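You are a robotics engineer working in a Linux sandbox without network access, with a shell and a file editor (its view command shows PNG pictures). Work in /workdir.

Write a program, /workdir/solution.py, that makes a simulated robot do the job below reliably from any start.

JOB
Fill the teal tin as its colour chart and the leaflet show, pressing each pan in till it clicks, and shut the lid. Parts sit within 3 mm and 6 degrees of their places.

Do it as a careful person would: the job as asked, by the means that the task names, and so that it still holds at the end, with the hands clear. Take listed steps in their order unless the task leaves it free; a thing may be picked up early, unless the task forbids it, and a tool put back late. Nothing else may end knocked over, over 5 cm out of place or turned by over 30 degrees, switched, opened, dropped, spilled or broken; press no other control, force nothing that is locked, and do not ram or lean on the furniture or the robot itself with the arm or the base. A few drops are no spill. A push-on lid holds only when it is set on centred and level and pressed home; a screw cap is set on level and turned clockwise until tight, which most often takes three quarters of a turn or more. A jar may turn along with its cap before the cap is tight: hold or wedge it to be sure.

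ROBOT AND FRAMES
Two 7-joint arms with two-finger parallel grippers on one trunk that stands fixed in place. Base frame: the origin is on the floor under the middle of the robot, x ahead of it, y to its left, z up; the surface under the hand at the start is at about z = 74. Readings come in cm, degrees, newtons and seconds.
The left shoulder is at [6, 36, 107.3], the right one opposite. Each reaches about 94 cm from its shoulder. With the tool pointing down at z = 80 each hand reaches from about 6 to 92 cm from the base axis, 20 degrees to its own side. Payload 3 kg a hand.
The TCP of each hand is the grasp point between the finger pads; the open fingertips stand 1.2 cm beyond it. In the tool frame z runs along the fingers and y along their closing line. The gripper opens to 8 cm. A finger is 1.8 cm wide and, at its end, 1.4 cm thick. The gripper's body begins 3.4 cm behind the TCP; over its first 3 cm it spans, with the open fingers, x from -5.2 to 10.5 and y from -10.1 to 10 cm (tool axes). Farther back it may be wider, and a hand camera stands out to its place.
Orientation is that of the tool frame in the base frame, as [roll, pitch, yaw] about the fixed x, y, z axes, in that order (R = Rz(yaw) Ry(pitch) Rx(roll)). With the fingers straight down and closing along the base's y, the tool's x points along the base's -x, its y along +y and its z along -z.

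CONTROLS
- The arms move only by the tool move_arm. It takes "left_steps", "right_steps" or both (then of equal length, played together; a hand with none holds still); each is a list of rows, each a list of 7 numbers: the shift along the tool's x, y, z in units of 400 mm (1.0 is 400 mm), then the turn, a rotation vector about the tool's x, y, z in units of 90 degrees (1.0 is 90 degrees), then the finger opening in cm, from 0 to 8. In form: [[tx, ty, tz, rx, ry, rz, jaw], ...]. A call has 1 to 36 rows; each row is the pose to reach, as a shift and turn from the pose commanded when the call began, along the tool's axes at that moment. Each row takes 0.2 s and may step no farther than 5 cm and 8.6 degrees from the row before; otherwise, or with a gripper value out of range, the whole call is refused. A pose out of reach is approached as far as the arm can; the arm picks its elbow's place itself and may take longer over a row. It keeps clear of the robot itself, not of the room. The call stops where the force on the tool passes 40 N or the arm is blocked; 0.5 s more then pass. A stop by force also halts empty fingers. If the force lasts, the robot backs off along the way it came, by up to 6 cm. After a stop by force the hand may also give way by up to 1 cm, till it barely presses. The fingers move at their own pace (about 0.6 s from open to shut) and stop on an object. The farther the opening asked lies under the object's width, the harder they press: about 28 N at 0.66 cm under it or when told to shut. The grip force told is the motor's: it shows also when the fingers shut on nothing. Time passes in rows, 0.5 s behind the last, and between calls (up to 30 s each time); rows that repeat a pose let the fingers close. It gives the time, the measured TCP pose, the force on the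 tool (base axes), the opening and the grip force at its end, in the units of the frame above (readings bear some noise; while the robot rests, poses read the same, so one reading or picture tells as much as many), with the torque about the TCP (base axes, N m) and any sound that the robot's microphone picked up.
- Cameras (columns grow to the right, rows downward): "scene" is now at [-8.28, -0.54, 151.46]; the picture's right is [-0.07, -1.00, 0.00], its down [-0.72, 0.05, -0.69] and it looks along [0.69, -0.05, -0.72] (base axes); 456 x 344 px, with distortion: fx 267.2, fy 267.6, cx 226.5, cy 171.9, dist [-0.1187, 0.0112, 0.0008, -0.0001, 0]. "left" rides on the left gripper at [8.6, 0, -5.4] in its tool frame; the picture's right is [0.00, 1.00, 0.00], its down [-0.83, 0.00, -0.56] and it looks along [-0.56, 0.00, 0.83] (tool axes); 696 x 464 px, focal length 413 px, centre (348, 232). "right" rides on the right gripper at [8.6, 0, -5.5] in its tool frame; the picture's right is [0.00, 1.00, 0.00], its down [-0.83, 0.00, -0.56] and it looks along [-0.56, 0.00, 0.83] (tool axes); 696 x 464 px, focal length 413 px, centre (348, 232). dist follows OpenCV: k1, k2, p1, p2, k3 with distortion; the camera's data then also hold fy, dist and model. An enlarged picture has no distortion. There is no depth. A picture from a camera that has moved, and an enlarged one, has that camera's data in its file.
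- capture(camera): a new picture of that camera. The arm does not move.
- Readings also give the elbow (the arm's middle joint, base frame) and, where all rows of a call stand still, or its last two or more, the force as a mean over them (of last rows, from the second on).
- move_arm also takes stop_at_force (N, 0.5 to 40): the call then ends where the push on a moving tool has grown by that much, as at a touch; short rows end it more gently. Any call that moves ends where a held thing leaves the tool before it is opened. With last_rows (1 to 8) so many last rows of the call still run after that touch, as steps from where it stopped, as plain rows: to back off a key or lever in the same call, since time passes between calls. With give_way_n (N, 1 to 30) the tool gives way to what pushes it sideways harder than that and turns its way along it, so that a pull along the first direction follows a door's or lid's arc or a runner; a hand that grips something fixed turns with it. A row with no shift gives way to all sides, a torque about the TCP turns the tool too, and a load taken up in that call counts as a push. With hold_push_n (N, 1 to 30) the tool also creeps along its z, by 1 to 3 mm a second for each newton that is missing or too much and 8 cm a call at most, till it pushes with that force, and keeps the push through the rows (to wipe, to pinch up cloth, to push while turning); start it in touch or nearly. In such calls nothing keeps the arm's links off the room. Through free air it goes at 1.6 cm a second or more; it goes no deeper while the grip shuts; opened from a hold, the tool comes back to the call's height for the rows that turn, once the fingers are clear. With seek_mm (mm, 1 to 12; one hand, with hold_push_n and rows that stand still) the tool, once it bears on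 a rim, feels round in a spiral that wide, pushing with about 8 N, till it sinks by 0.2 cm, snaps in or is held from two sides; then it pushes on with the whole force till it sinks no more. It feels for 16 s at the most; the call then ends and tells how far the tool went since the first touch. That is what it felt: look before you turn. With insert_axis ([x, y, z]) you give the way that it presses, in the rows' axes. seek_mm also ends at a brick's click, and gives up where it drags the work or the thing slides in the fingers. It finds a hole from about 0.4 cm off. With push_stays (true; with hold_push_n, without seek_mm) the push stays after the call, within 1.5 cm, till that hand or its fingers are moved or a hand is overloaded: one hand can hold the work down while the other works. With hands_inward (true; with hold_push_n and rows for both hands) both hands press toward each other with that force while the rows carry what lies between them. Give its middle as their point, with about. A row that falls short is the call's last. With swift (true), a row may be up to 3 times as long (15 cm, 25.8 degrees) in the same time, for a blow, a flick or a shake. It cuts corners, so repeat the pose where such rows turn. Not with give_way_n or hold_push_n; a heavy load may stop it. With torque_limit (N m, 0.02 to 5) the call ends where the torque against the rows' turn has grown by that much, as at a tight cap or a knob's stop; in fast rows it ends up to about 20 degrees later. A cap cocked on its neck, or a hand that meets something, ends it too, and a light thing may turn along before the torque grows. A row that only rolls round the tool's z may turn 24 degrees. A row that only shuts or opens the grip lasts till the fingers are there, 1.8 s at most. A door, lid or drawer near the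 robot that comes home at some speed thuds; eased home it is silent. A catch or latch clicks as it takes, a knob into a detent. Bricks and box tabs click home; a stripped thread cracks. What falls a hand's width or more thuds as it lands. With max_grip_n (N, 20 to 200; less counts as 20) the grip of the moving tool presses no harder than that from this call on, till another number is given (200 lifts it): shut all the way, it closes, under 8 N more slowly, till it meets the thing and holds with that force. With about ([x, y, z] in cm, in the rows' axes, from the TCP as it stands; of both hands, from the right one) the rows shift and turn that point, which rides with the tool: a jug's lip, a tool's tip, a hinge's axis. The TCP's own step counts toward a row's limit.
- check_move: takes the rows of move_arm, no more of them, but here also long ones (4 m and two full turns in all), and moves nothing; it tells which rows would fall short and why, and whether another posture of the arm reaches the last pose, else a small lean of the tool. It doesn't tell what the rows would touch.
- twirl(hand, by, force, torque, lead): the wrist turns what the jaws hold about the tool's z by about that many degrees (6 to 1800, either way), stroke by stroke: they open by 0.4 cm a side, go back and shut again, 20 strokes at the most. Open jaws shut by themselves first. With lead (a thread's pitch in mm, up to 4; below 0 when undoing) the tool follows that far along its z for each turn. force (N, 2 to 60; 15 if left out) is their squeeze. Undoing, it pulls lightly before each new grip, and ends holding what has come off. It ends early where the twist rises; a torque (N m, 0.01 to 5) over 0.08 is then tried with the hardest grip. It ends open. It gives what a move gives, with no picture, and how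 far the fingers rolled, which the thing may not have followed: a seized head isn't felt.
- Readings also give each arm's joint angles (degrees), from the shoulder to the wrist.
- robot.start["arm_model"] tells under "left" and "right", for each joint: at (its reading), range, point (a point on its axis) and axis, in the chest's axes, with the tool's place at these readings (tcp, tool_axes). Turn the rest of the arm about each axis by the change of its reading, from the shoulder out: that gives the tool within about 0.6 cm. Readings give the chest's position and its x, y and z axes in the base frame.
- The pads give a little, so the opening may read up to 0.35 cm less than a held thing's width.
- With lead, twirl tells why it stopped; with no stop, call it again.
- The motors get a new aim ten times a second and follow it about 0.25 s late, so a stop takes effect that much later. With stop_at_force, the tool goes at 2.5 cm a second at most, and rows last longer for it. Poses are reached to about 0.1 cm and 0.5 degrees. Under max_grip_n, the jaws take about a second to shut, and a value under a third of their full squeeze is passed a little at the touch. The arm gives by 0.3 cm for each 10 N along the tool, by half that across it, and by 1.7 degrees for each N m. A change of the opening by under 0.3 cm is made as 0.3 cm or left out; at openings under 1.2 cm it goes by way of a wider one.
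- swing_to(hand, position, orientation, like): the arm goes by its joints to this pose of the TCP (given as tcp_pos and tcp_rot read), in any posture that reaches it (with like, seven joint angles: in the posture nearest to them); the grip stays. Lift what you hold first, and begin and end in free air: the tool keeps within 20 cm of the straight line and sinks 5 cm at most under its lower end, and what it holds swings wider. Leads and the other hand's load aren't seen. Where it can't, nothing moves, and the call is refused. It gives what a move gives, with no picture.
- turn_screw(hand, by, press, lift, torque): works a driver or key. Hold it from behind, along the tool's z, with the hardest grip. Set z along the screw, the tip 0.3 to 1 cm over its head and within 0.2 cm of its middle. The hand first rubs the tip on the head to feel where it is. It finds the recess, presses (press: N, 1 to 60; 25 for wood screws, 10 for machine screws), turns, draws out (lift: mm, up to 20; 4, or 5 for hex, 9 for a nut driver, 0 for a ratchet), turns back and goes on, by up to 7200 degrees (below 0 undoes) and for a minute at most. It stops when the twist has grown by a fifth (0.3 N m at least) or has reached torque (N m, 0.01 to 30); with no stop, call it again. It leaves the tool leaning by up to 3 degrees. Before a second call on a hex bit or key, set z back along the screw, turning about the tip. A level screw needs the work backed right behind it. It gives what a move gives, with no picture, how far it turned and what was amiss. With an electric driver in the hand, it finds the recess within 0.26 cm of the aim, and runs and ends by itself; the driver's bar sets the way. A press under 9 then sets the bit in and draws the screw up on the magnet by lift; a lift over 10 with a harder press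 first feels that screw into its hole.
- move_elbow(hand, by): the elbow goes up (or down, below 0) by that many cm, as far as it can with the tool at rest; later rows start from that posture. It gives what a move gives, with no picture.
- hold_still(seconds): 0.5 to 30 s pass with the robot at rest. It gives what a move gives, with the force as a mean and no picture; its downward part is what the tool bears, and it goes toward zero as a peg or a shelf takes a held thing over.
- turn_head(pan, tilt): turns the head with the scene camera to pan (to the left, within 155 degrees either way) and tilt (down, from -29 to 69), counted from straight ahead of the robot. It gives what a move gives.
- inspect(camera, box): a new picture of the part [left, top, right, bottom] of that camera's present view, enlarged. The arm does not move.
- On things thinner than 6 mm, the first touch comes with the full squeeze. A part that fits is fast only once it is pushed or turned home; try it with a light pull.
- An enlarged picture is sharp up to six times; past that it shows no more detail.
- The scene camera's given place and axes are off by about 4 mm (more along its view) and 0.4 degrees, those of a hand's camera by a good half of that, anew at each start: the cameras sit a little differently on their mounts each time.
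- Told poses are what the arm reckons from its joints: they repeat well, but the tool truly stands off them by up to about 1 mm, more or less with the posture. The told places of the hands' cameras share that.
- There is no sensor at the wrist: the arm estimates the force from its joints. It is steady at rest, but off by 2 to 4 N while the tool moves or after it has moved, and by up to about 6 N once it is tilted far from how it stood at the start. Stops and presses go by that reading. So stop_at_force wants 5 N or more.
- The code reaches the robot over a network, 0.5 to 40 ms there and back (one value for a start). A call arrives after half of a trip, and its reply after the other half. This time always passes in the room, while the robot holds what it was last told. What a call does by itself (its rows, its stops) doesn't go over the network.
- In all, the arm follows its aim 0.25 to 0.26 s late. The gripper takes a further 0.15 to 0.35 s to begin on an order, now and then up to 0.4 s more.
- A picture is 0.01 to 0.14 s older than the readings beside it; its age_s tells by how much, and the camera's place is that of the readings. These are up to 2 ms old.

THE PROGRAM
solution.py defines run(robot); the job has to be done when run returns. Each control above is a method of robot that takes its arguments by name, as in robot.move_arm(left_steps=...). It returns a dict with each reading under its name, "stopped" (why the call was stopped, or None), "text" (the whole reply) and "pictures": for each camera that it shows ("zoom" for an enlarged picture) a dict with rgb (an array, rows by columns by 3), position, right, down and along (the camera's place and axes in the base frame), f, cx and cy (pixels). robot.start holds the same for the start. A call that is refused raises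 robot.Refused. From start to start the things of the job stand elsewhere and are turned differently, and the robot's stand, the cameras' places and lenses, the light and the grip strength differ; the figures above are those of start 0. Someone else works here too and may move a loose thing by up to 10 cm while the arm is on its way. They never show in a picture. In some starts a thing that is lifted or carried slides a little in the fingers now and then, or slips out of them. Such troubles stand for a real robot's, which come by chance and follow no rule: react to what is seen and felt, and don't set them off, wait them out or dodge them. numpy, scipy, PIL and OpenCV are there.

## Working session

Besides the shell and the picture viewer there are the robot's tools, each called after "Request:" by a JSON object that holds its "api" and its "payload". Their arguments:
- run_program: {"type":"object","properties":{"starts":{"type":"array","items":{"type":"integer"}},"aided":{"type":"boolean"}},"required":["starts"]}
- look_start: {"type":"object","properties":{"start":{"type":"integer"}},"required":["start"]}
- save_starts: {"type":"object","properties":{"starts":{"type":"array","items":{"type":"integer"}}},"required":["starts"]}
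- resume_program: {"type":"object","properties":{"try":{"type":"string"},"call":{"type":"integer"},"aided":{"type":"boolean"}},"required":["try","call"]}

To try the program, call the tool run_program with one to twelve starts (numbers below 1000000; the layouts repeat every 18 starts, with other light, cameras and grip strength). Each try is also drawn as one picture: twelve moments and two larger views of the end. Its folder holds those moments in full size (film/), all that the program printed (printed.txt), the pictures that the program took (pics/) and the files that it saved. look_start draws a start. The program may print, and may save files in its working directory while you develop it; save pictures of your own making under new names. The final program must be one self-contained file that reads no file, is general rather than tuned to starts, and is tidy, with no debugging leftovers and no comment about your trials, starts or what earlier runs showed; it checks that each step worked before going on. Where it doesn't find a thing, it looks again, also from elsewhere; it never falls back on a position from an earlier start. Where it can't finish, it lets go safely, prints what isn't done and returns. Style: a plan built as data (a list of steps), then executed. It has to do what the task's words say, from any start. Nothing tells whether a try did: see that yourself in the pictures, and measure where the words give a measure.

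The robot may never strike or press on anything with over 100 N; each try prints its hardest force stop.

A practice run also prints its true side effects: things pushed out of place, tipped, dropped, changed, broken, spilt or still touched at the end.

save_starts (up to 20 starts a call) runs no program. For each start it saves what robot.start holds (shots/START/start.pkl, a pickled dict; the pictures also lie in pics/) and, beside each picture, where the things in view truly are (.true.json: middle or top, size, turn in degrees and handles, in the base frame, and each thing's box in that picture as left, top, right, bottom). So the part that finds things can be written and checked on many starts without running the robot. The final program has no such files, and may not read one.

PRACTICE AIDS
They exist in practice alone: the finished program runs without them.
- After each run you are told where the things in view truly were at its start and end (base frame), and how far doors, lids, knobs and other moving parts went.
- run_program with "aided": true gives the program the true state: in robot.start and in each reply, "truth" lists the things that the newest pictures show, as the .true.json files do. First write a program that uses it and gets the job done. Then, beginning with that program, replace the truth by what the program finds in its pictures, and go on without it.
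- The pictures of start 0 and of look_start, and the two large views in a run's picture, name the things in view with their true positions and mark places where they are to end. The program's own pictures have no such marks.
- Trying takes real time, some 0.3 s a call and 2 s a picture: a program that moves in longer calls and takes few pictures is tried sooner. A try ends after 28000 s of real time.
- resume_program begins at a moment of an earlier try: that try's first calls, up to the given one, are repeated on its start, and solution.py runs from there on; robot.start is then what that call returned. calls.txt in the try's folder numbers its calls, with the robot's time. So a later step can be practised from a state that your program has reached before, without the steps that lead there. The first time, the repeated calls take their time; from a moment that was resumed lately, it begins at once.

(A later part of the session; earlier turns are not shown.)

```bash
cd /workdir && wc -l src/*.py && cat build.sh && cat src/00_head.py src/35_things.py src/42_parts.py
```

```text
    16 src/00_head.py
   183 src/10_geometry.py
    42 src/20_hand.py
   217 src/30_views.py
   224 src/35_things.py
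   110 src/40_finding.py
   161 src/42_parts.py
    56 src/44_brush_chart.py
   236 src/50_arm.py
   340 src/60_bench.py
   274 src/70_scout.py
   342 src/80_worker.py
    45 src/90_plan.py
  2246 total
cd /workdir; if [ "$1" = final ]; then cat src/*.py > solution.py; else cat src/*.py dev/hooks.py $2 > solution.py; fi; python -c "import ast;ast.parse(open('solution.py').read())"; wc -l solution.py
"""Fills the paint tin as its colour chart and the leaflet show, and shuts the lid.

Lengths are in cm, angles in degrees, forces in newtons.
"""
import copy
import itertools
import math
from collections import namedtuple
from contextlib import contextmanager, suppress

import cv2
import numpy as np
from scipy.optimize import linear_sum_assignment
from scipy.spatial.transform import Rotation


# ---------------------------------------------------------------- the things of the job

def outline(half, corner, step=0.15):
    """Points round a level rectangle with round corners, and their outward normals."""
    points, normals = [], []
    for quarter in range(4):
        R = rot("z", 90 * quarter)
        a, b = np.roll(half[:2], quarter) - corner
        straight, bent = round(2 * b / step), int(corner * math.pi / 2 / step)
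        for y in (np.arange(straight) + 0.5) / max(straight, 1) * 2 * b - b:
            points.append(R @ (a + corner, y, 0))
            normals.append(R[:, 0])
        for angle in (np.arange(bent) + 0.5) / max(bent, 1) * 90:
            normals.append(R @ rot("z", angle)[:, 0])
            points.append(R @ (a, b, 0) + corner * normals[-1])
    return np.array(points), np.array(normals)


class Kind:
    """A kind of white part: an upright prism with round corners; x is its short way, z points to its paint.

    `grip` is the tool's pose on it for setting it into the tin, the fingertips halfway down its sides.
    """

    def __init__(self, name, size, corner, bevels, rim=0.0):
        self.name, self.half, self.corner, self.bevels, self.rim = name, np.array(size) / 2, corner, bevels, rim
        self.grip = Pose((0, 0, TIP), tool(90))
        self.round, self.foot = corner >= self.half[0], -self.half[2] * UP
        self.points, self.normals = outline(self.half, corner)
        self.hull = np.concatenate([self.points + s * self.half[2] * UP for s in (-1, 1)])
        self.box = Boxes([(0, 0, 0)], [np.eye(3)], [self.half])

    def edges(self, pose, view):
        eye, n, height = pose.inv()(view.eye), self.normals, self.half[2]
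        along, edges = np.cross(UP, n), Edges()
        for end, bevel in zip((UP, -UP), self.bevels):
            points = self.points + height * end
            side_on, end_on = ((eye - points) * n).sum(1, keepdims=True), eye @ end - height
            touch = unit(np.where((side_on > 0) & (end_on > 0), n + end, abs(end_on) * n + abs(side_on) * end))
            ring = Edges(points + bevel * (touch - n - end), along, -touch, 0.6 * (end_on > 0))
            edges += ring[(side_on[:, 0] > 0) | (end_on > 0)]
        if self.rim and eye[2] > height + 0.2 * np.linalg.norm(eye):
            edges += Edges(self.points + height * UP - self.rim * n, along, n, 1)
        for signs in itertools.product((-1, 1), (-1, 1), (0,)):
            middle = (self.half - self.corner) * signs
            way = (eye - middle) * (1, 1, 0)
            angle = math.degrees(math.acos(min(1.0, self.corner / max(np.linalg.norm(way), 1e-6))))
            for normal in (rot("z", turn) @ unit(way) for turn in (-angle, angle)):
                if (normal * signs >= 0).all() and np.linalg.norm(way) > 0.2 * np.linalg.norm(eye):
                    edge = middle + self.corner * normal
                    edges += Edges.line(edge - height * UP, edge + height * UP, normal, signed=0, trim=0.2)
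        return edges


class Brush:
    """The brush; z runs from its butt to its tip."""

    PROFILE = ((-8.5, 0.32), (-8.25, 0.48), (4.27, 0.48), (4.75, 0.48), (6.67, 0.28), (7.22, 0.31), (8.5, 0.04))
    SIGNED = (0.6, 0.6, 0.0, 0.0, 0.6, 0.6)
    name, round, rim = "brush", True, 0.0
    half, foot = np.array([0.48, 0.48, 8.5]), np.zeros(3)
    box = Boxes([(0, 0, 0)], [np.eye(3)], [half])
    grip = Pose((TIP - 0.3, 0, 0), rot("y", -90))
    hull = np.array([rot("z", a) @ (r, 0, z) for z, r in PROFILE for a in range(0, 360, 45)])

    def edges(self, pose, view):
        eye, edges = pose.inv()(view.eye), Edges()
        facing, distance = heading(eye), max(np.linalg.norm(eye[:2]), 1.0)
        for (a, ra), (b, rb), signed in zip(self.PROFILE, self.PROFILE[1:], self.SIGNED):
            angle = math.degrees(math.acos(np.clip((ra + (rb - ra) / (b - a) * (eye[2] - a)) / distance, -1, 1)))
            for normal in (rot("z", facing + turn)[:, 0] for turn in (-angle, angle)):
                edges += Edges.line(a * UP + ra * normal, b * UP + rb * normal, normal, signed, step=0.25, trim=0.08)
        normals = np.array([rot("z", facing + turn)[:, 0] for turn in np.linspace(-55, 55, 16)])
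        for index, brighter in ((0, -UP), (2, UP), (4, -UP)):
            z, radius = self.PROFILE[index]
            if index or eye[2] > z:
                edges += Edges(z * UP + radius * normals, np.cross(UP, normals), [brighter] * len(normals), 0.8)
        return edges


BRUSH = Brush()
PAN = Kind("pan", (2.2, 3.4, 1.6), 0.13, (0.0, 0.04), rim=0.123)
ROUND = Kind("round pan", (2.99, 2.99, 1.6), 1.495, (0.0, 0.04), rim=0.123)
ERASER = Kind("eraser", (2.8, 3.4, 1.6), 0.2, (0.2, 0.2))
KINDS = (PAN, ROUND, ERASER)
FLIP = turned(rot("x", 180))


class Part:
    """A part as last seen; `colour` is that of its paint, once seen, and `tried` lists the holds tried on it."""

    def __init__(self, kind, pose, colour=None, score=0.0):
        self.kind, self.pose, self.colour, self.score = kind, pose, colour, score
        self.tried = []

    def boxes(self):
        return self.kind.box.at(self.pose)


def rectangle(x, y, half_x, half_y, z=0.0):
    return np.array([(x + a * half_x, y + b * half_y, z) for a, b in ((-1, -1), (1, -1), (1, 1), (-1, 1))])


class Well:
    """A place in the tin for a kind of part; `swatch` is where the chart in the lid shows its colour."""

    PLAY = 0.05

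    def __init__(self, name, kind, x, y, swatch=None):
        self.name, self.kind, self.swatch = name, kind, swatch
        self.colour, self.filled = None, False
        self.seat, self.let_go = Pose((x, y, 0.3)), (0.25, 1.1)
        self.mouth = self.paint = Edges()
        if kind is BRUSH:
            self.seat, self.let_go = Pose((x, y, 0.7), rot("y", 90) @ rot("z", 180)), (0.3, 1.15)
        elif kind.round:
            radius = (kind.half[0] + self.PLAY) / math.cos(math.radians(15))
            self.mouth = Edges.ring(np.array([(x, y, 0) + radius * rot("z", a)[:, 0] for a in range(15, 360, 30)]), True)
        else:
            self.mouth = Edges.ring(rectangle(x, y, *(kind.half[:2] + self.PLAY)), True)
        if kind is PAN:
            self.paint = Edges.ring(self.seat(rectangle(0, 0, *(kind.half[:2] - kind.rim), kind.half[2])), True)

    def miss(self, pose):
        """How far a part at this pose (in the tin's frame) lies beside its seat, and by what angle it is turned."""
        turn = angle_between(pose.R[:, 2], self.seat.R[:, 2])
        spin = 0.0 if self.kind.round else abs(wrap(pose.yaw, 180))
        return np.linalg.norm((pose.p - self.seat.p)[:2]), max(turn, spin)

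    def catches(self, pose):
        """Whether a part at this pose (in the tin's frame) lies in this well or on its rim."""
        distance, turn = self.miss(pose)
        return distance < 0.6 and turn < 20

    def seats(self, pose, pressed=False):
        """Whether it lies in this well; a pan stands a little proud till it is pressed."""
        distance, turn = self.miss(pose)
        proud = 0.15 if pressed else 0.36 if self.kind.rim else 0.22
        return distance < 0.27 and turn < 4.5 and pose.p[2] - self.seat.p[2] < proud


class Tin:
    """The tin. Its frame lies in the middle of the tray's top: x along the rows, y toward the hinge."""

    HALF = np.array([11.3, 7.0])
    TRAY = 0.8
    RIM = 0.42
    WALL = 0.14
    HINGE = np.array([0.0, 7.0, 0.4])
    LID_DEPTH = 1.25
    AJAR = 7.0
    CHART_DEPTH = 1.1
    CHART_LANE = 0.4
    SWATCH_HALF = (1.1, 1.6)
    CRADLES = Boxes.spans(*((x - 0.25, x + 0.25, -0.9, 0.9, 0, 0.8) for x in (-8.9, -3.2, 3.2, 8.9)))
    DECK = Boxes.spans((-HALF[0], HALF[0], -HALF[1], HALF[1], -TRAY, -0.03))
    round = False

    def __init__(self):
        self.pose, self.angle = None, 125.0
        self.rows = [[Well(f"{row} row, pan {i + 1}", PAN, 2.7 * i - 9.2, y, swatch=(2.7 * i - 9.2, on_lid))
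                      for i in range(6)] for row, y, on_lid in (("back", 3.5, -2.1), ("front", -3.5, 2.9))]
        self.extras = [Well("eraser", ERASER, 8.5, -3.5), Well("round pan", ROUND, 8.5, 3.5)]
        self.cradle = Well("brush", BRUSH, 0.0, 0.0)
        self.wells = [*self.rows[0], *self.rows[1], *self.extras, self.cradle]
        x, y = self.HALF
        self.sides = [(-x, x, -y, self.WALL - y), (-x, x, y - self.WALL, y), (-x, self.WALL - x, -y, y),
                      (x - self.WALL, x, -y, y)]

    def mouths(self, eye):
        edges = sum((well.mouth for well in self.wells if not well.filled), Edges())
        return edges[~self.contents().grown(0.08).hide(eye, edges.points)]

    def paints(self):
        return sum((well.paint for well in self.wells if well.filled), Edges())

    def marks(self, pose, view):
        """The edges to steer by: those of the empty wells, and once all are filled those of the paint."""
        return self.mouths(pose.inv()(view.eye)) or self.paints()

    def edges(self, pose, view):
        eye, corners, edges = pose.inv()(view.eye), rectangle(0, 0, *(self.HALF - self.WALL)), Edges()
        for a, b in zip(corners, np.roll(corners, -1, 0)):
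            inward = unit(np.cross(UP, b - a))
            height = UP * self.RIM * ((eye - a) @ inward < 0)
            edges += Edges.line(a + height, b + height, inward, step=0.25, trim=1.5)
        edges = edges[~self.contents().grown(0.08).hide(eye, edges.points)] + self.mouths(eye) + self.paints()
        return edges[~self.lid_boxes(Pose()).grown(0.08).hide(eye, edges.points)]

    def lid(self, pose, angle=None):
        """The lid's frame: as the tin's when shut, but at the height of the hinge."""
        swung = rot("x", -(self.angle if angle is None else angle))
        return pose @ Pose(self.HINGE, swung) @ Pose(-self.HINGE * (1, 1, 0))

    def lid_boxes(self, pose, angle=None):
        x, y = self.HALF
        top = (-x, x, -y, y, self.CHART_DEPTH, self.LID_DEPTH)
        clasp = (-2.2, 2.2, -y - 0.35, -y, -0.4, 0.4)
        return Boxes.spans(top, clasp, *((*side, 0, self.LID_DEPTH) for side in self.sides)).at(self.lid(pose, angle))

    def covers(self, point):
        return (abs(self.pose.inv()(point)[:2]) < self.HALF).all()

    def contents(self):
        return Boxes.union([self.CRADLES, *(w.kind.box.at(w.seat) for w in self.wells if w.filled)])

    def base_boxes(self, pose):
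        x, y = self.HALF
        tray = Boxes.spans((-x, x, -y, y, -self.TRAY, 0), *((*side, 0, self.RIM) for side in self.sides))
        return (tray + self.contents()).at(pose)

    def boxes(self):
        return self.base_boxes(self.pose) + self.lid_boxes(self.pose)


BOARD_HALF = np.array([12.0, 10.0])
BOARD_HEIGHT = 0.6
BOARD_EDGES = Edges.ring(rectangle(0, 0, *BOARD_HALF), False, signed=0, step=0.5, trim=1.5)
BRUSH_RESTS = Boxes.spans(*((x - 0.4, x + 0.4, -1.0, 1.0, -1.6, 0.1) for x in (-3.2, 3.2)))
BEYOND_TABLE = Boxes.spans((-60, 100, 67, 120, 0, 100), (-60, 100, -120, -67, 0, 100))
LEAFLET_SIZE = (42.0, 29.7)
LEAFLET_LEAN = rot("y", 30)


def patches(view, ground, dark):
    """Four-sided or round regions of a part's size that are darker (or whiter) than all round them.

    Each is given as the way to its middle, its two half sides (as tangents) and whether it is round.
    """
    white = view.smooth(0.7).min(2)
    found = []
    for threshold in np.geomspace(white.max(), max(0.15 * white.max(), 1.0), 26)[1:]:
        _, labels, stats, middles = cv2.connectedComponentsWithStats(np.uint8((white < threshold) == dark), connectivity=4)
        for label in np.nonzero(stats[1:, 4] > 60)[0] + 1:
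            left, top, width, height, area = stats[label]
            depth = ground.cast(view.eye, view.eye + view.rays(middles[label]))[0] - 1.5
            cut = min(left, top, *(view.size - (left + width, top + height))) < 2
            if cut or not 1.2 < area * (depth / view.f[0]) ** 2 < 20 or area < 0.3 * width * height:
                continue
            mask = np.uint8(labels[top:top + height, left:left + width] == label)
            border = cv2.findContours(mask, cv2.RETR_EXTERNAL, cv2.CHAIN_APPROX_NONE)[0][0]
            hull = cv2.convexHull(border)
            if area > 0.92 * cv2.contourArea(hull):
                corners = hull[:, 0] + (left + 0.5, top + 0.5)
                found.append(patch_shape(view, corners + 0.5 * unit(corners - middles[label])))
    groups = []
    for patch in found:
        same = [g for g in groups if patch.like(g[-1])]
        same[0].append(patch) if same else groups.append([patch])
    return [group[len(group) // 2] for group in sorted(groups, key=len, reverse=True) if len(group) > 1]


class Patch(namedtuple("Patch", "sight sides round")):
    def like(self, other):
        size, other_size = (math.sqrt(abs(np.linalg.det(p.sides))) for p in (self, other))
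        return np.linalg.norm(self.sight[:, 2] - other.sight[:, 2]) < 0.2 * size and abs(size / other_size - 1) < 0.12

    def poses(self, eye, half):
        """The poses of a face of this half size that would look so; its z points out of the face."""
        for quarter in range(2):
            shape = self.sides @ rot("z", 90 * quarter)[:2, :2] / half
            _, scales, axes = np.linalg.svd(shape)
            for lean in (-1, 1):
                face = np.vstack([shape / scales[0], lean * math.sqrt(1 - (scales[1] / scales[0]) ** 2) * axes[1]]).T
                yield Pose(eye + self.sight[:, 2] / scales[0], self.sight @ np.column_stack([*face, np.cross(*face)]))
            if self.round:
                return


def patch_shape(view, hull):
    rays = view.rays(hull)
    ahead = rays.mean(0)
    for _ in range(2):
        sight = turn_onto(-UP, ahead) @ rot("x", 180)
        xy = rays @ sight
        xy = np.float32(100 * xy[:, :2] / xy[:, 2:])
        m = cv2.moments(xy)
        ahead = sight @ (m["m10"] / m["m00"], m["m01"] / m["m00"], 100)
    stretch = np.linalg.cholesky(np.array([[m["mu20"], m["mu11"]], [m["mu11"], m["mu02"]]]) / m["m00"])
    even = np.linalg.solve(stretch, xy.T).T
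    radius = np.linalg.norm(even, axis=1)
    _, size, angle = cv2.minAreaRect(np.float32(even))
    is_round = radius.max() < 2.17
    sides = stretch @ rot("z", angle)[:2, :2] @ np.diag([1, -1]) * (2 if is_round else math.sqrt(3)) / 100
    return Patch(sight, sides, is_round)


def faces(kind, dark):
    """The faces of a kind of part that show paint (dark) or are white, with their half sizes."""
    x, y, z = kind.half
    if dark:
        return [(Pose((0, 0, z)), kind.half[:2] - kind.rim)] if kind.rim else []
    flat = [(Pose((0, 0, -z), rot("x", 180)), kind.half[:2])]
    if kind.round:
        return flat
    spins = [Pose(R=rot("z", turn)) for turn in ((0, 180) if kind.rim else (0,))]
    return flat + [(face @ spin, half) for spin in spins for face, half in
                   ((Pose((x, 0, 0), rot("y", 90)), (z, y)), (Pose((0, y, 0), rot("x", -90)), (x, z)))]


def lowest(kind, pose):
    return pose(kind.hull)[:, 2].min()


def squared(pose, half=1.0):
    """The pose turned so that the face is level onto which a box of these proportions would topple."""
    axis = pose.R[:, (abs(pose.R[2]) / half).argmax()]
    return Pose(pose.p, turn_onto(axis * np.sign(axis[2]), UP) @ pose.R)


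def top_up(kind, pose):
    """The eraser is alike on both faces: the upper one counts as its top."""
    return pose @ FLIP if kind is ERASER and pose.R[2, 2] < 0 else pose


def at_rest(kind, pose, floor):
    """How a part let go in this pose comes to lie on a floor of that height."""
    pose = top_up(kind, squared(pose, kind.half))
    return pose.shifted(UP * (floor - lowest(kind, pose)))


def fit_part(kind, pose, views, reaches=(0.3, 0.15, 0.05)):
    """Fits a part that lies about there: flat, unless the pictures speak for a slant."""
    free = fit_edges(kind, pose, views, reaches, (1.0, 1.0, 0.4, 20, 20, 20))
    slant = free.pose.gap(squared(free.pose))[1]
    fit = free._replace(score=free.score - 0.03 - 0.1 * (slant > 35))
    if slant < 22:
        flat = fit_edges(kind, squared(free.pose), views, reaches, (1.0, 1.0, 0.4, 0.02, 0.02, 20))
        fit = max(fit, flat, key=lambda f: f.score)
    return fit._replace(pose=top_up(kind, fit.pose))


def fit_in_well(kind, seat, view):
    """Fits a part that lies in its seat, on the rim beside it, or tipped in with one side still on the rim."""
    starts = [seat.shifted(0.1 * UP)]
    for side in (rot("z", seat.yaw + turn)[:, 0] for turn in range(0, 360, 45)):
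        starts += [seat.shifted(0.1 * UP + 0.3 * side), seat.shifted(0.5 * UP + 0.3 * side)]
        starts += [Pose(seat.p + 0.3 * UP + 0.1 * side, rot(np.cross(side, UP), 11) @ seat.R)] * (kind is not BRUSH)
    fits = []
    for start in starts:
        fits.append(fit_edges(kind, start, [view], (0.3, 0.12, 0.05), (0.3, 0.3, 0.3, 6, 6, 6)))
        if fits[0].score > 0.93:
            break
    return max(fits, key=lambda fit: fit.score)


def paint_colour(kind, pose, view):
    """The paint's colour against the white of the rim, or None where it does not show."""
    top = kind.half[2] * UP
    if not kind.rim or angle_between(pose.R[:, 2], view.eye - pose(top)) > 68:
        return None
    paint = pose(np.concatenate([kind.points * share for share in (0.2, 0.4, 0.6)]) + top)
    rim = pose(kind.points - kind.normals * kind.rim / 2 + top)
    paint, rim = (view.colours(points[view.sees(points)], 0.5) if view.sees(points).mean() > 0.4 else None
                  for points in (paint, rim))
    if paint is None or rim is None:
        return None
    return np.median(paint, 0) / np.maximum(np.percentile(rim, 75, axis=0), 1.0)


def find_parts(view, ground, known):
    """The parts that a picture shows on the boxes `ground`, but for those in the boxes `known`."""
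    parts = []
    for dark in (True, False):
        for patch in patches(view, ground, dark):
            way = patch.sight[:, 2]
            spot = view.eye + way * ground.cast(view.eye, view.eye + way)[0]
            if Boxes.union([known, view.hidden, *(part.boxes() for part in parts)]).grown(0.1).hide(view.eye, spot)[0]:
                continue
            floor = ground.top(spot + way * 0.8 / way[2] + 3 * UP)[0]
            tries = []
            for kind in (kind for kind in KINDS if kind.round == patch.round):
                for face, half in faces(kind, dark):
                    for pose in (face_pose @ face.inv() for face_pose in patch.poses(view.eye, np.array(half))):
                        slide = (floor - lowest(kind, pose)) / way[2]
                        if abs(slide) < 1.5 + 0.1 * np.linalg.norm(spot - view.eye):
                            fit = fit_part(kind, pose.shifted(slide * way), [view])
                            if view.frames(fit.pose(kind.hull), -8).all() and fit.seen > 60:
                                tries.append(Part(kind, fit.pose, paint_colour(kind, fit.pose, view), fit.score))
            best = max(tries, key=lambda part: part.score, default=None)
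            if best and best.score > 0.7:
                parts.append(best)
    return parts
```

```bash
cd /workdir && cat src/70_scout.py src/44_brush_chart.py
```

```text
# ---------------------------------------------------------------- looking round

TABLE = 74.0
FAR = 34.0
TILES = [np.array([x, y, x + 0.546, y + 0.546]) for x in (0.086, 0.368) for y in (0.043, 0.41)]
OTHER_COLOUR = 30.0
DARKEST_WHITE = 0.66


class Load:
    """A part in a hand; `held` is its pose in the tool's frame."""

    def __init__(self, arm, part, held):
        self.arm, self.part, self.held = arm, part, held

    def boxes(self):
        return self.part.kind.box.at(self.held)


def read_paint(part, view):
    """Notes the paint's colour, and on which side it is, as far as the picture shows."""
    for pose in (part.pose, part.pose @ FLIP):
        colour = paint_colour(part.kind, pose, view)
        if colour is not None:
            painted = colour.min() < DARKEST_WHITE
            part.pose = pose if painted else pose @ FLIP
            part.colour = colour if painted else part.colour
            return


class Scout:
    """Takes the cameras round and keeps the bench up to date."""

    def __init__(self, robot):
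        self.robot = robot
        self.arms = [Arm(robot, side) for side in ("left", "right")]
        self.bench = Bench(self.arms, TABLE)
        self.tin = self.bench.tin
        self.middle = None
        self.load = None
        self.hints = []

    # --- going

    def travel(self, arm, pose, jaw=None):
        others = Boxes.union([other.body() for other in self.arms if other is not arm])
        load = self.load.boxes() if self.load and self.load.arm is arm else Boxes()
        arm.travel(pose, self.bench.obstacles() + others, load, jaw)

    def park(self, *arms):
        for arm in arms or self.arms:
            if not arm.parked:
                with suppress(Trouble):
                    self.travel(arm, arm.lay_by())
                if arm.pose.p[2] < self.bench.table + 25:
                    raise Trouble(f"the {arm.side} hand does not get clear of the table")
                arm.swing_to_rest()

    def go(self, arm, pose, jaw=None):
        """Takes one hand to a pose, with the other out of the way."""
        self.park(*(other for other in self.arms if other is not arm or arm.twisted))
        self.travel(arm, pose, jaw)

    def look_at(self, targets, distance=FAR, **how):
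        arm, pose = self.bench.viewpoint(targets, distance, arms=self.load and [self.load.arm], **how)
        self.go(arm, pose, None if self.load else WIDE)
        return arm

    def see_past_parts(self, arm, *where):
        """A picture in which the loose parts and the one in the hand count as being in the way."""
        view = arm.see(*where).behind(self.bench.loose().grown(0.1))
        return view.behind(self.load.boxes().grown(0.05).at(view.tool)) if self.load else view

    # --- the table and the tin

    def find_lenses(self):
        for arm in self.arms:
            if not arm.find_lens():
                self.park(arm)
                arm.find_lens()

    def survey_table(self):
        """Finds the boards, the table's edge and the leaflet with the head's camera."""
        def zoom(point, width):
            return View(self.robot.inspect(camera="scene", box=whole.box(point, width))["pictures"]["zoom"])

        bench, (pan, tilt) = self.bench, self.robot.start["head pan, tilt"]
        self.park()
        for turn in (0, 15, -15):
            if turn:
                self.robot.turn_head(pan=pan + turn, tilt=tilt)
            whole = View(self.robot.capture(camera="scene")["pictures"]["scene"])
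            ahead = whole.on_level(whole.centre, bench.table + BOARD_HEIGHT)
            boards = find_boards([whole, *(zoom(ahead + (0, y, 0), 58) for y in (24, -24))], ahead)
            if len(boards) == 2:
                self.middle = np.mean([board.p for board in boards], 0)
                behind = self.middle + (25, 0, -0.4)
                edge = find_table_edge([whole], boards)
                bench.boards, bench.edge = boards, edge.along(edge.inv()(self.middle) * (0, 1, 0))
                bench.walls = BEYOND_TABLE.at(bench.edge)
                bench.leaflet = find_leaflet([whole, zoom(behind + 12 * UP, 62)], behind) or bench.leaflet
                if bench.leaflet:
                    return
        if not bench.boards:
            raise Trouble("the boards are not to be seen")

    def place_tin(self, pose, anchor=(0, 0, 0)):
        """Enters the tin as level; a slant that the camera saw is taken out about the point `anchor` of the tin."""
        flat = rot("z", pose.yaw)
        self.tin.pose = Pose(pose(anchor) - flat @ anchor, flat)
        self.bench.table = self.tin.pose.p[2] - Tin.TRAY

    def locate_tin(self):
        """Finds the tin, from where it was last seen or from between the boards."""
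        tin, last = self.tin, self.tin.pose.p if self.tin.pose else self.middle
        for shift, turn in (((0, 0, 0), 0), ((-8, 0, 0), 50), ((8, 0, 0), -50), ((0, 15, 0), -25), ((0, -15, 0), 25)):
            point = np.array([*last[:2], self.bench.table + Tin.TRAY]) + shift
            arm = self.look_at(point + rectangle(0, 0, 8, 8), turn=turn)
            views = [self.see_past_parts(arm)]
            fit = find_tin(tin, views, point, 14)
            if fit.score > 0.6 and fit.seen > 200:
                views.append(self.see_past_parts(arm, fit.pose.p, 30))
                return self.place_tin(fit_edges(tin, fit.pose, views, (0.15, 0.06), NEARLY_LEVEL).pose)
        raise Trouble("the tin is not to be seen")

    def watch_tin(self, arm, anchor):
        """Brings the tin's pose up to date from a hand that hovers over it."""
        tin, view = self.tin, self.see_past_parts(arm)
        fits = []
        for shift in ((0, 0, 0), (0.3, 0, 0), (-0.3, 0, 0), (0, 0.3, 0), (0, -0.3, 0)):
            fits.append(fit_edges(tin, tin.pose.along(shift), [view], (0.5, 0.25, 0.1, 0.05), NEARLY_LEVEL))
            if fits[-1].score > 0.9:
                break
        fit = max(fits, key=lambda fit: fit.score)
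        if fit.score < 0.8 or fit.pose.gap(tin.pose)[0] > 1.2:
            self.locate_tin()
            raise Trouble("the tin was not where it had been")
        self.place_tin(fit.pose, anchor)

    def watch_marks(self, view):
        """Corrects the tin's place by a close picture of its wells."""
        tin = self.tin
        fit = fit_edges(tin.marks(tin.pose, view), tin.pose, [view], (0.2, 0.08, 0.04), (0.2, 0.2, *[0.002] * 4))
        if fit.seen > 12:
            if fit.score < 0.5:
                raise Trouble("the tin has moved under the hand")
            self.place_tin(fit.pose)

    def read_chart(self):
        """Measures how far the lid stands open and reads the colour of each well off the chart."""
        tin, pans = self.tin, self.tin.rows[0] + self.tin.rows[1]
        for turn in (0, 60, -60):
            lid = tin.lid(tin.pose)
            swatches = lid(np.array([(*well.swatch, Tin.CHART_DEPTH - 0.5) for well in pans]))
            view = self.look_at(swatches, turn=turn, facing=-lid.R[:, 2]).see(swatches.mean(0), 32)
            angle = lid_angle(tin, view)
            if angle:
                tin.angle = angle
                for well, colour in chart_colours(tin, view, angle).items():
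                    well.colour = colour
            if all(well.colour is not None for well in pans):
                return
        raise Trouble("the colour chart is not to be read")

    # --- the parts

    def screens(self):
        return self.tin.lid_boxes(self.tin.pose) + self.tin.contents().at(self.tin.pose)

    def close_up(self, arm, part):
        return arm.see(part.pose.p, 5 + 2 * np.linalg.norm(part.kind.half)).behind(self.screens() + self.bench.loose(part))

    def check(self, arm, part):
        """Takes a close picture of a part and fits it anew, if need be with its paint on the other side."""
        view = self.close_up(arm, part)
        for pose in (part.pose, part.pose @ FLIP)[:2 if part.kind.rim else 1]:
            fit = fit_part(part.kind, pose, [view], (0.4, 0.15, 0.05))
            if fit.score >= 0.7 and fit.seen >= 30:
                part.pose = fit.pose
                read_paint(part, view)
                return True
        return False

    def examine(self, part):
        """Fits a part to pictures from two sides; tells whether it lies otherwise than was thought."""
        before = part.pose
        views = [self.close_up(self.look_at(before(part.kind.hull), 22, turn=turn), part) for turn in (-60, 60)]
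        fit = fit_part(part.kind, before, views, (0.9, 0.4, 0.15, 0.06))
        if fit.score > 0.5:
            part.pose = fit.pose
        else:
            self.strike_out(part)
        return fit.score <= 0.5 or before.gap(part.pose)[0] > 0.15 or before.gap(part.pose)[1] > 3

    def strike_out(self, part):
        """Takes a part off the list; if it is missed, it is looked for where it was."""
        self.bench.parts.remove(part)
        self.hints.append(part.pose.p)

    def take_stock(self, arm, view):
        """Strikes out the parts that a picture should show and does not, and enters those that are new."""
        bench, view = self.bench, view.behind(self.screens())
        for part in list(bench.parts):
            clear = view.behind(bench.loose(part))
            if clear.sees(part.pose(part.kind.hull)).mean() > 0.9 and fit_part(part.kind, part.pose, [clear]).score < 0.6:
                bench.parts.remove(part)
        ground = bench.ground() + self.tin.base_boxes(self.tin.pose)
        for part in find_parts(view, ground, bench.loose()):
            if self.check(arm, part) and bench.loose().distance(part.pose.p)[0] > 0.3:
                bench.parts.append(part)

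    def scan(self, point, turn=0.0):
        """Looks over the table round a point."""
        bench = self.bench
        arm = self.look_at(point + rectangle(0, 0, 8, 8), turn=turn)
        whole = arm.see()
        for index, board in enumerate(bench.boards):
            if whole.sees(board.p)[0]:
                bench.boards[index] = fit_edges(BOARD_EDGES, board, [whole], (2, 0.8, 0.3), (1.5, 1.5, *[0.01] * 3, 4)).pose
        for tile in TILES:
            self.take_stock(arm, arm.see(box=(tile * np.tile(whole.size, 2)).tolist()))
        brush = None if self.have(BRUSH) else find_brush(whole.behind(self.screens()), bench.ground())
        if brush and self.check(arm, brush):
            bench.parts.append(brush)
            if brush.pose.p[2] > bench.ground().top(brush.pose.p)[0] + 1.2:
                bench.rests = BRUSH_RESTS.at(level(*brush.pose.p, heading(brush.pose.R[:, 2])))

    def lookouts(self):
        """Where to look for what is missing: where it was last, on the boards, then all over the table."""
        bench = self.bench
        hints, self.hints = self.hints[::-1], []
        around = [bench.edge((x, y, 0)) for x in (10, 30) for y in (0, -22, 22, -44, 44)]
        likely = [*hints, *(board.p for board in bench.boards)]
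        for points, turn in ((likely, 0), (likely, 60), ([self.tin.pose.p, *around], 0), (likely, -60), (around, -60)):
            yield from ((np.array([*point[:2], bench.table + 1]), turn) for point in points)

    def seek(self, enough):
        """Looks round till `enough` holds."""
        for point, turn in self.lookouts():
            if enough():
                return
            with suppress(Trouble):
                self.scan(point, turn)

    def have(self, kind):
        return [part for part in self.bench.parts + ([self.load.part] if self.load else []) if part.kind is kind]

    def wanted(self, kind):
        return [well for well in self.tin.wells if well.kind is kind and not well.filled]

    def find_all(self):
        """Looks for all that is yet to go into the tin; what stays hidden is sought again when its turn comes."""
        self.seek(lambda: all(len(self.have(kind)) >= len(self.wanted(kind)) for kind in (*KINDS, BRUSH)))
        self.hints = []

    def find_for(self, well):
        if self.hints or not self.part_for(well):
            self.find_all()
        if not self.part_for(well):
            raise Trouble(f"the part for the {well.name} is not to be found")
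        return self.part_for(well)

    def part_for(self, well):
        """The part that belongs in a well, or None; a pan whose paint has not shown yet may be any."""
        parts, wells = self.have(well.kind), self.wanted(well.kind)
        if well.kind is not PAN or not parts:
            return parts[0] if parts else None
        gaps = np.array([[OTHER_COLOUR if part.colour is None else colour_gap(part.colour, other.colour)
                          for part in parts] for other in wells])
        pairs = dict(zip(*linear_sum_assignment(gaps ** 2)))
        index = pairs.get(wells.index(well))
        return None if index is None else parts[index]


def find_brush(view, ground):
    """The brush, found by its long red handle, or None; its tip has to show, or it might be taken end for end."""
    colours = np.log(view.smooth(1.0) + 8)
    redness, tries = colours[..., 0] - colours[..., 1], []
    ferrule, tip = BRUSH.PROFILE[2][0], np.outer((4.0, 5.5, 7.0, 8.3), UP)
    for threshold in np.median(redness) + np.array([0.45, 0.65]):
        _, labels, stats, _ = cv2.connectedComponentsWithStats(np.uint8(redness > threshold))
        for label in np.nonzero(stats[1:, 4] > 300)[0] + 1:
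            pixels = np.argwhere(labels == label)[:, ::-1] + 0.5
            floor = ground.top(view.on_level(pixels.mean(0), ground.top(view.eye)[0] + 1.5) + 3 * UP)[0]
            for height, sense in itertools.product((0.5, 1.6), (-1, 1)):
                points = view.on_level(pixels, floor + height)
                axis = sense * np.linalg.eigh(np.cov(points.T))[1][:, 2]
                ends = np.percentile((points - points.mean(0)) @ axis, (0.3, 99.7))
                pose = Pose(points.mean(0) + axis * (ends[1] - ferrule), turn_onto(UP, axis))
                if 8.0 < np.ptp(ends) < 14.5 and view.sees(pose(tip)).all():
                    tries.append(fit_part(BRUSH, pose, [view], (0.5, 0.2, 0.08)))
    best = max(tries, key=lambda fit: fit.score, default=None)
    return Part(BRUSH, best.pose) if best and best.score > 0.7 else None


def chart_colours(tin, view, angle):
    """For each well whose swatch the picture shows: that swatch's colour against the paper."""
    lid, colours = tin.lid(tin.pose, angle), {}
    paint = np.array([(x, y, Tin.CHART_DEPTH - 0.02) for x in (-0.5, 0, 0.5) for y in (-0.9, -0.3, 0.3, 0.9)])
    in_the_way = tin.lid_boxes(tin.pose, angle)
    for well in tin.rows[0] + tin.rows[1]:
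        points = lid(paint + (*well.swatch, 0))
        paper = lid(paint * (1, 0.2, 1) + (well.swatch[0], Tin.CHART_LANE, 0))
        both = np.concatenate([points, paper])
        if (view.sees(both) & ~in_the_way.hide(view.eye, both)).all():
            colours[well] = np.median(view.colours(points), 0) / np.maximum(np.median(view.colours(paper), 0), 1.0)
    return colours


def lid_angle(tin, view):
    """How far the lid stands open, from where the swatches lie; None if they do not show."""
    swatches = np.array([well.swatch for well in tin.rows[0] + tin.rows[1]])
    points = np.array([(x, y, Tin.CHART_DEPTH) for x in np.arange(-10.3, 6.5, 0.15) for y in np.arange(-4.3, 5.1, 0.2)])
    paper = (abs(points[:, None, :2] - swatches) > Tin.SWATCH_HALF).any(2).all(1)
    likeness = {}
    for angle in range(80, 171):
        lid = tin.lid(tin.pose, angle)
        seen = view.frames(lid(points))
        if seen.mean() > 0.6 and lid.inv()(view.eye)[2] < -3:
            white = np.log(view.colours(lid(points[seen])).min(1) + 8)
            likeness[angle] = np.corrcoef(white, paper[seen])[0, 1]
    best = max(likeness, key=likeness.get, default=None)
    return best if best and likeness[best] > 0.4 else None


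def colour_gap(a, b):
    lab = cv2.cvtColor(np.float32([[a, b]]).clip(0, 1.1) / 1.1, cv2.COLOR_RGB2Lab)[0]
    return float(np.linalg.norm(lab[0] - lab[1]))
```

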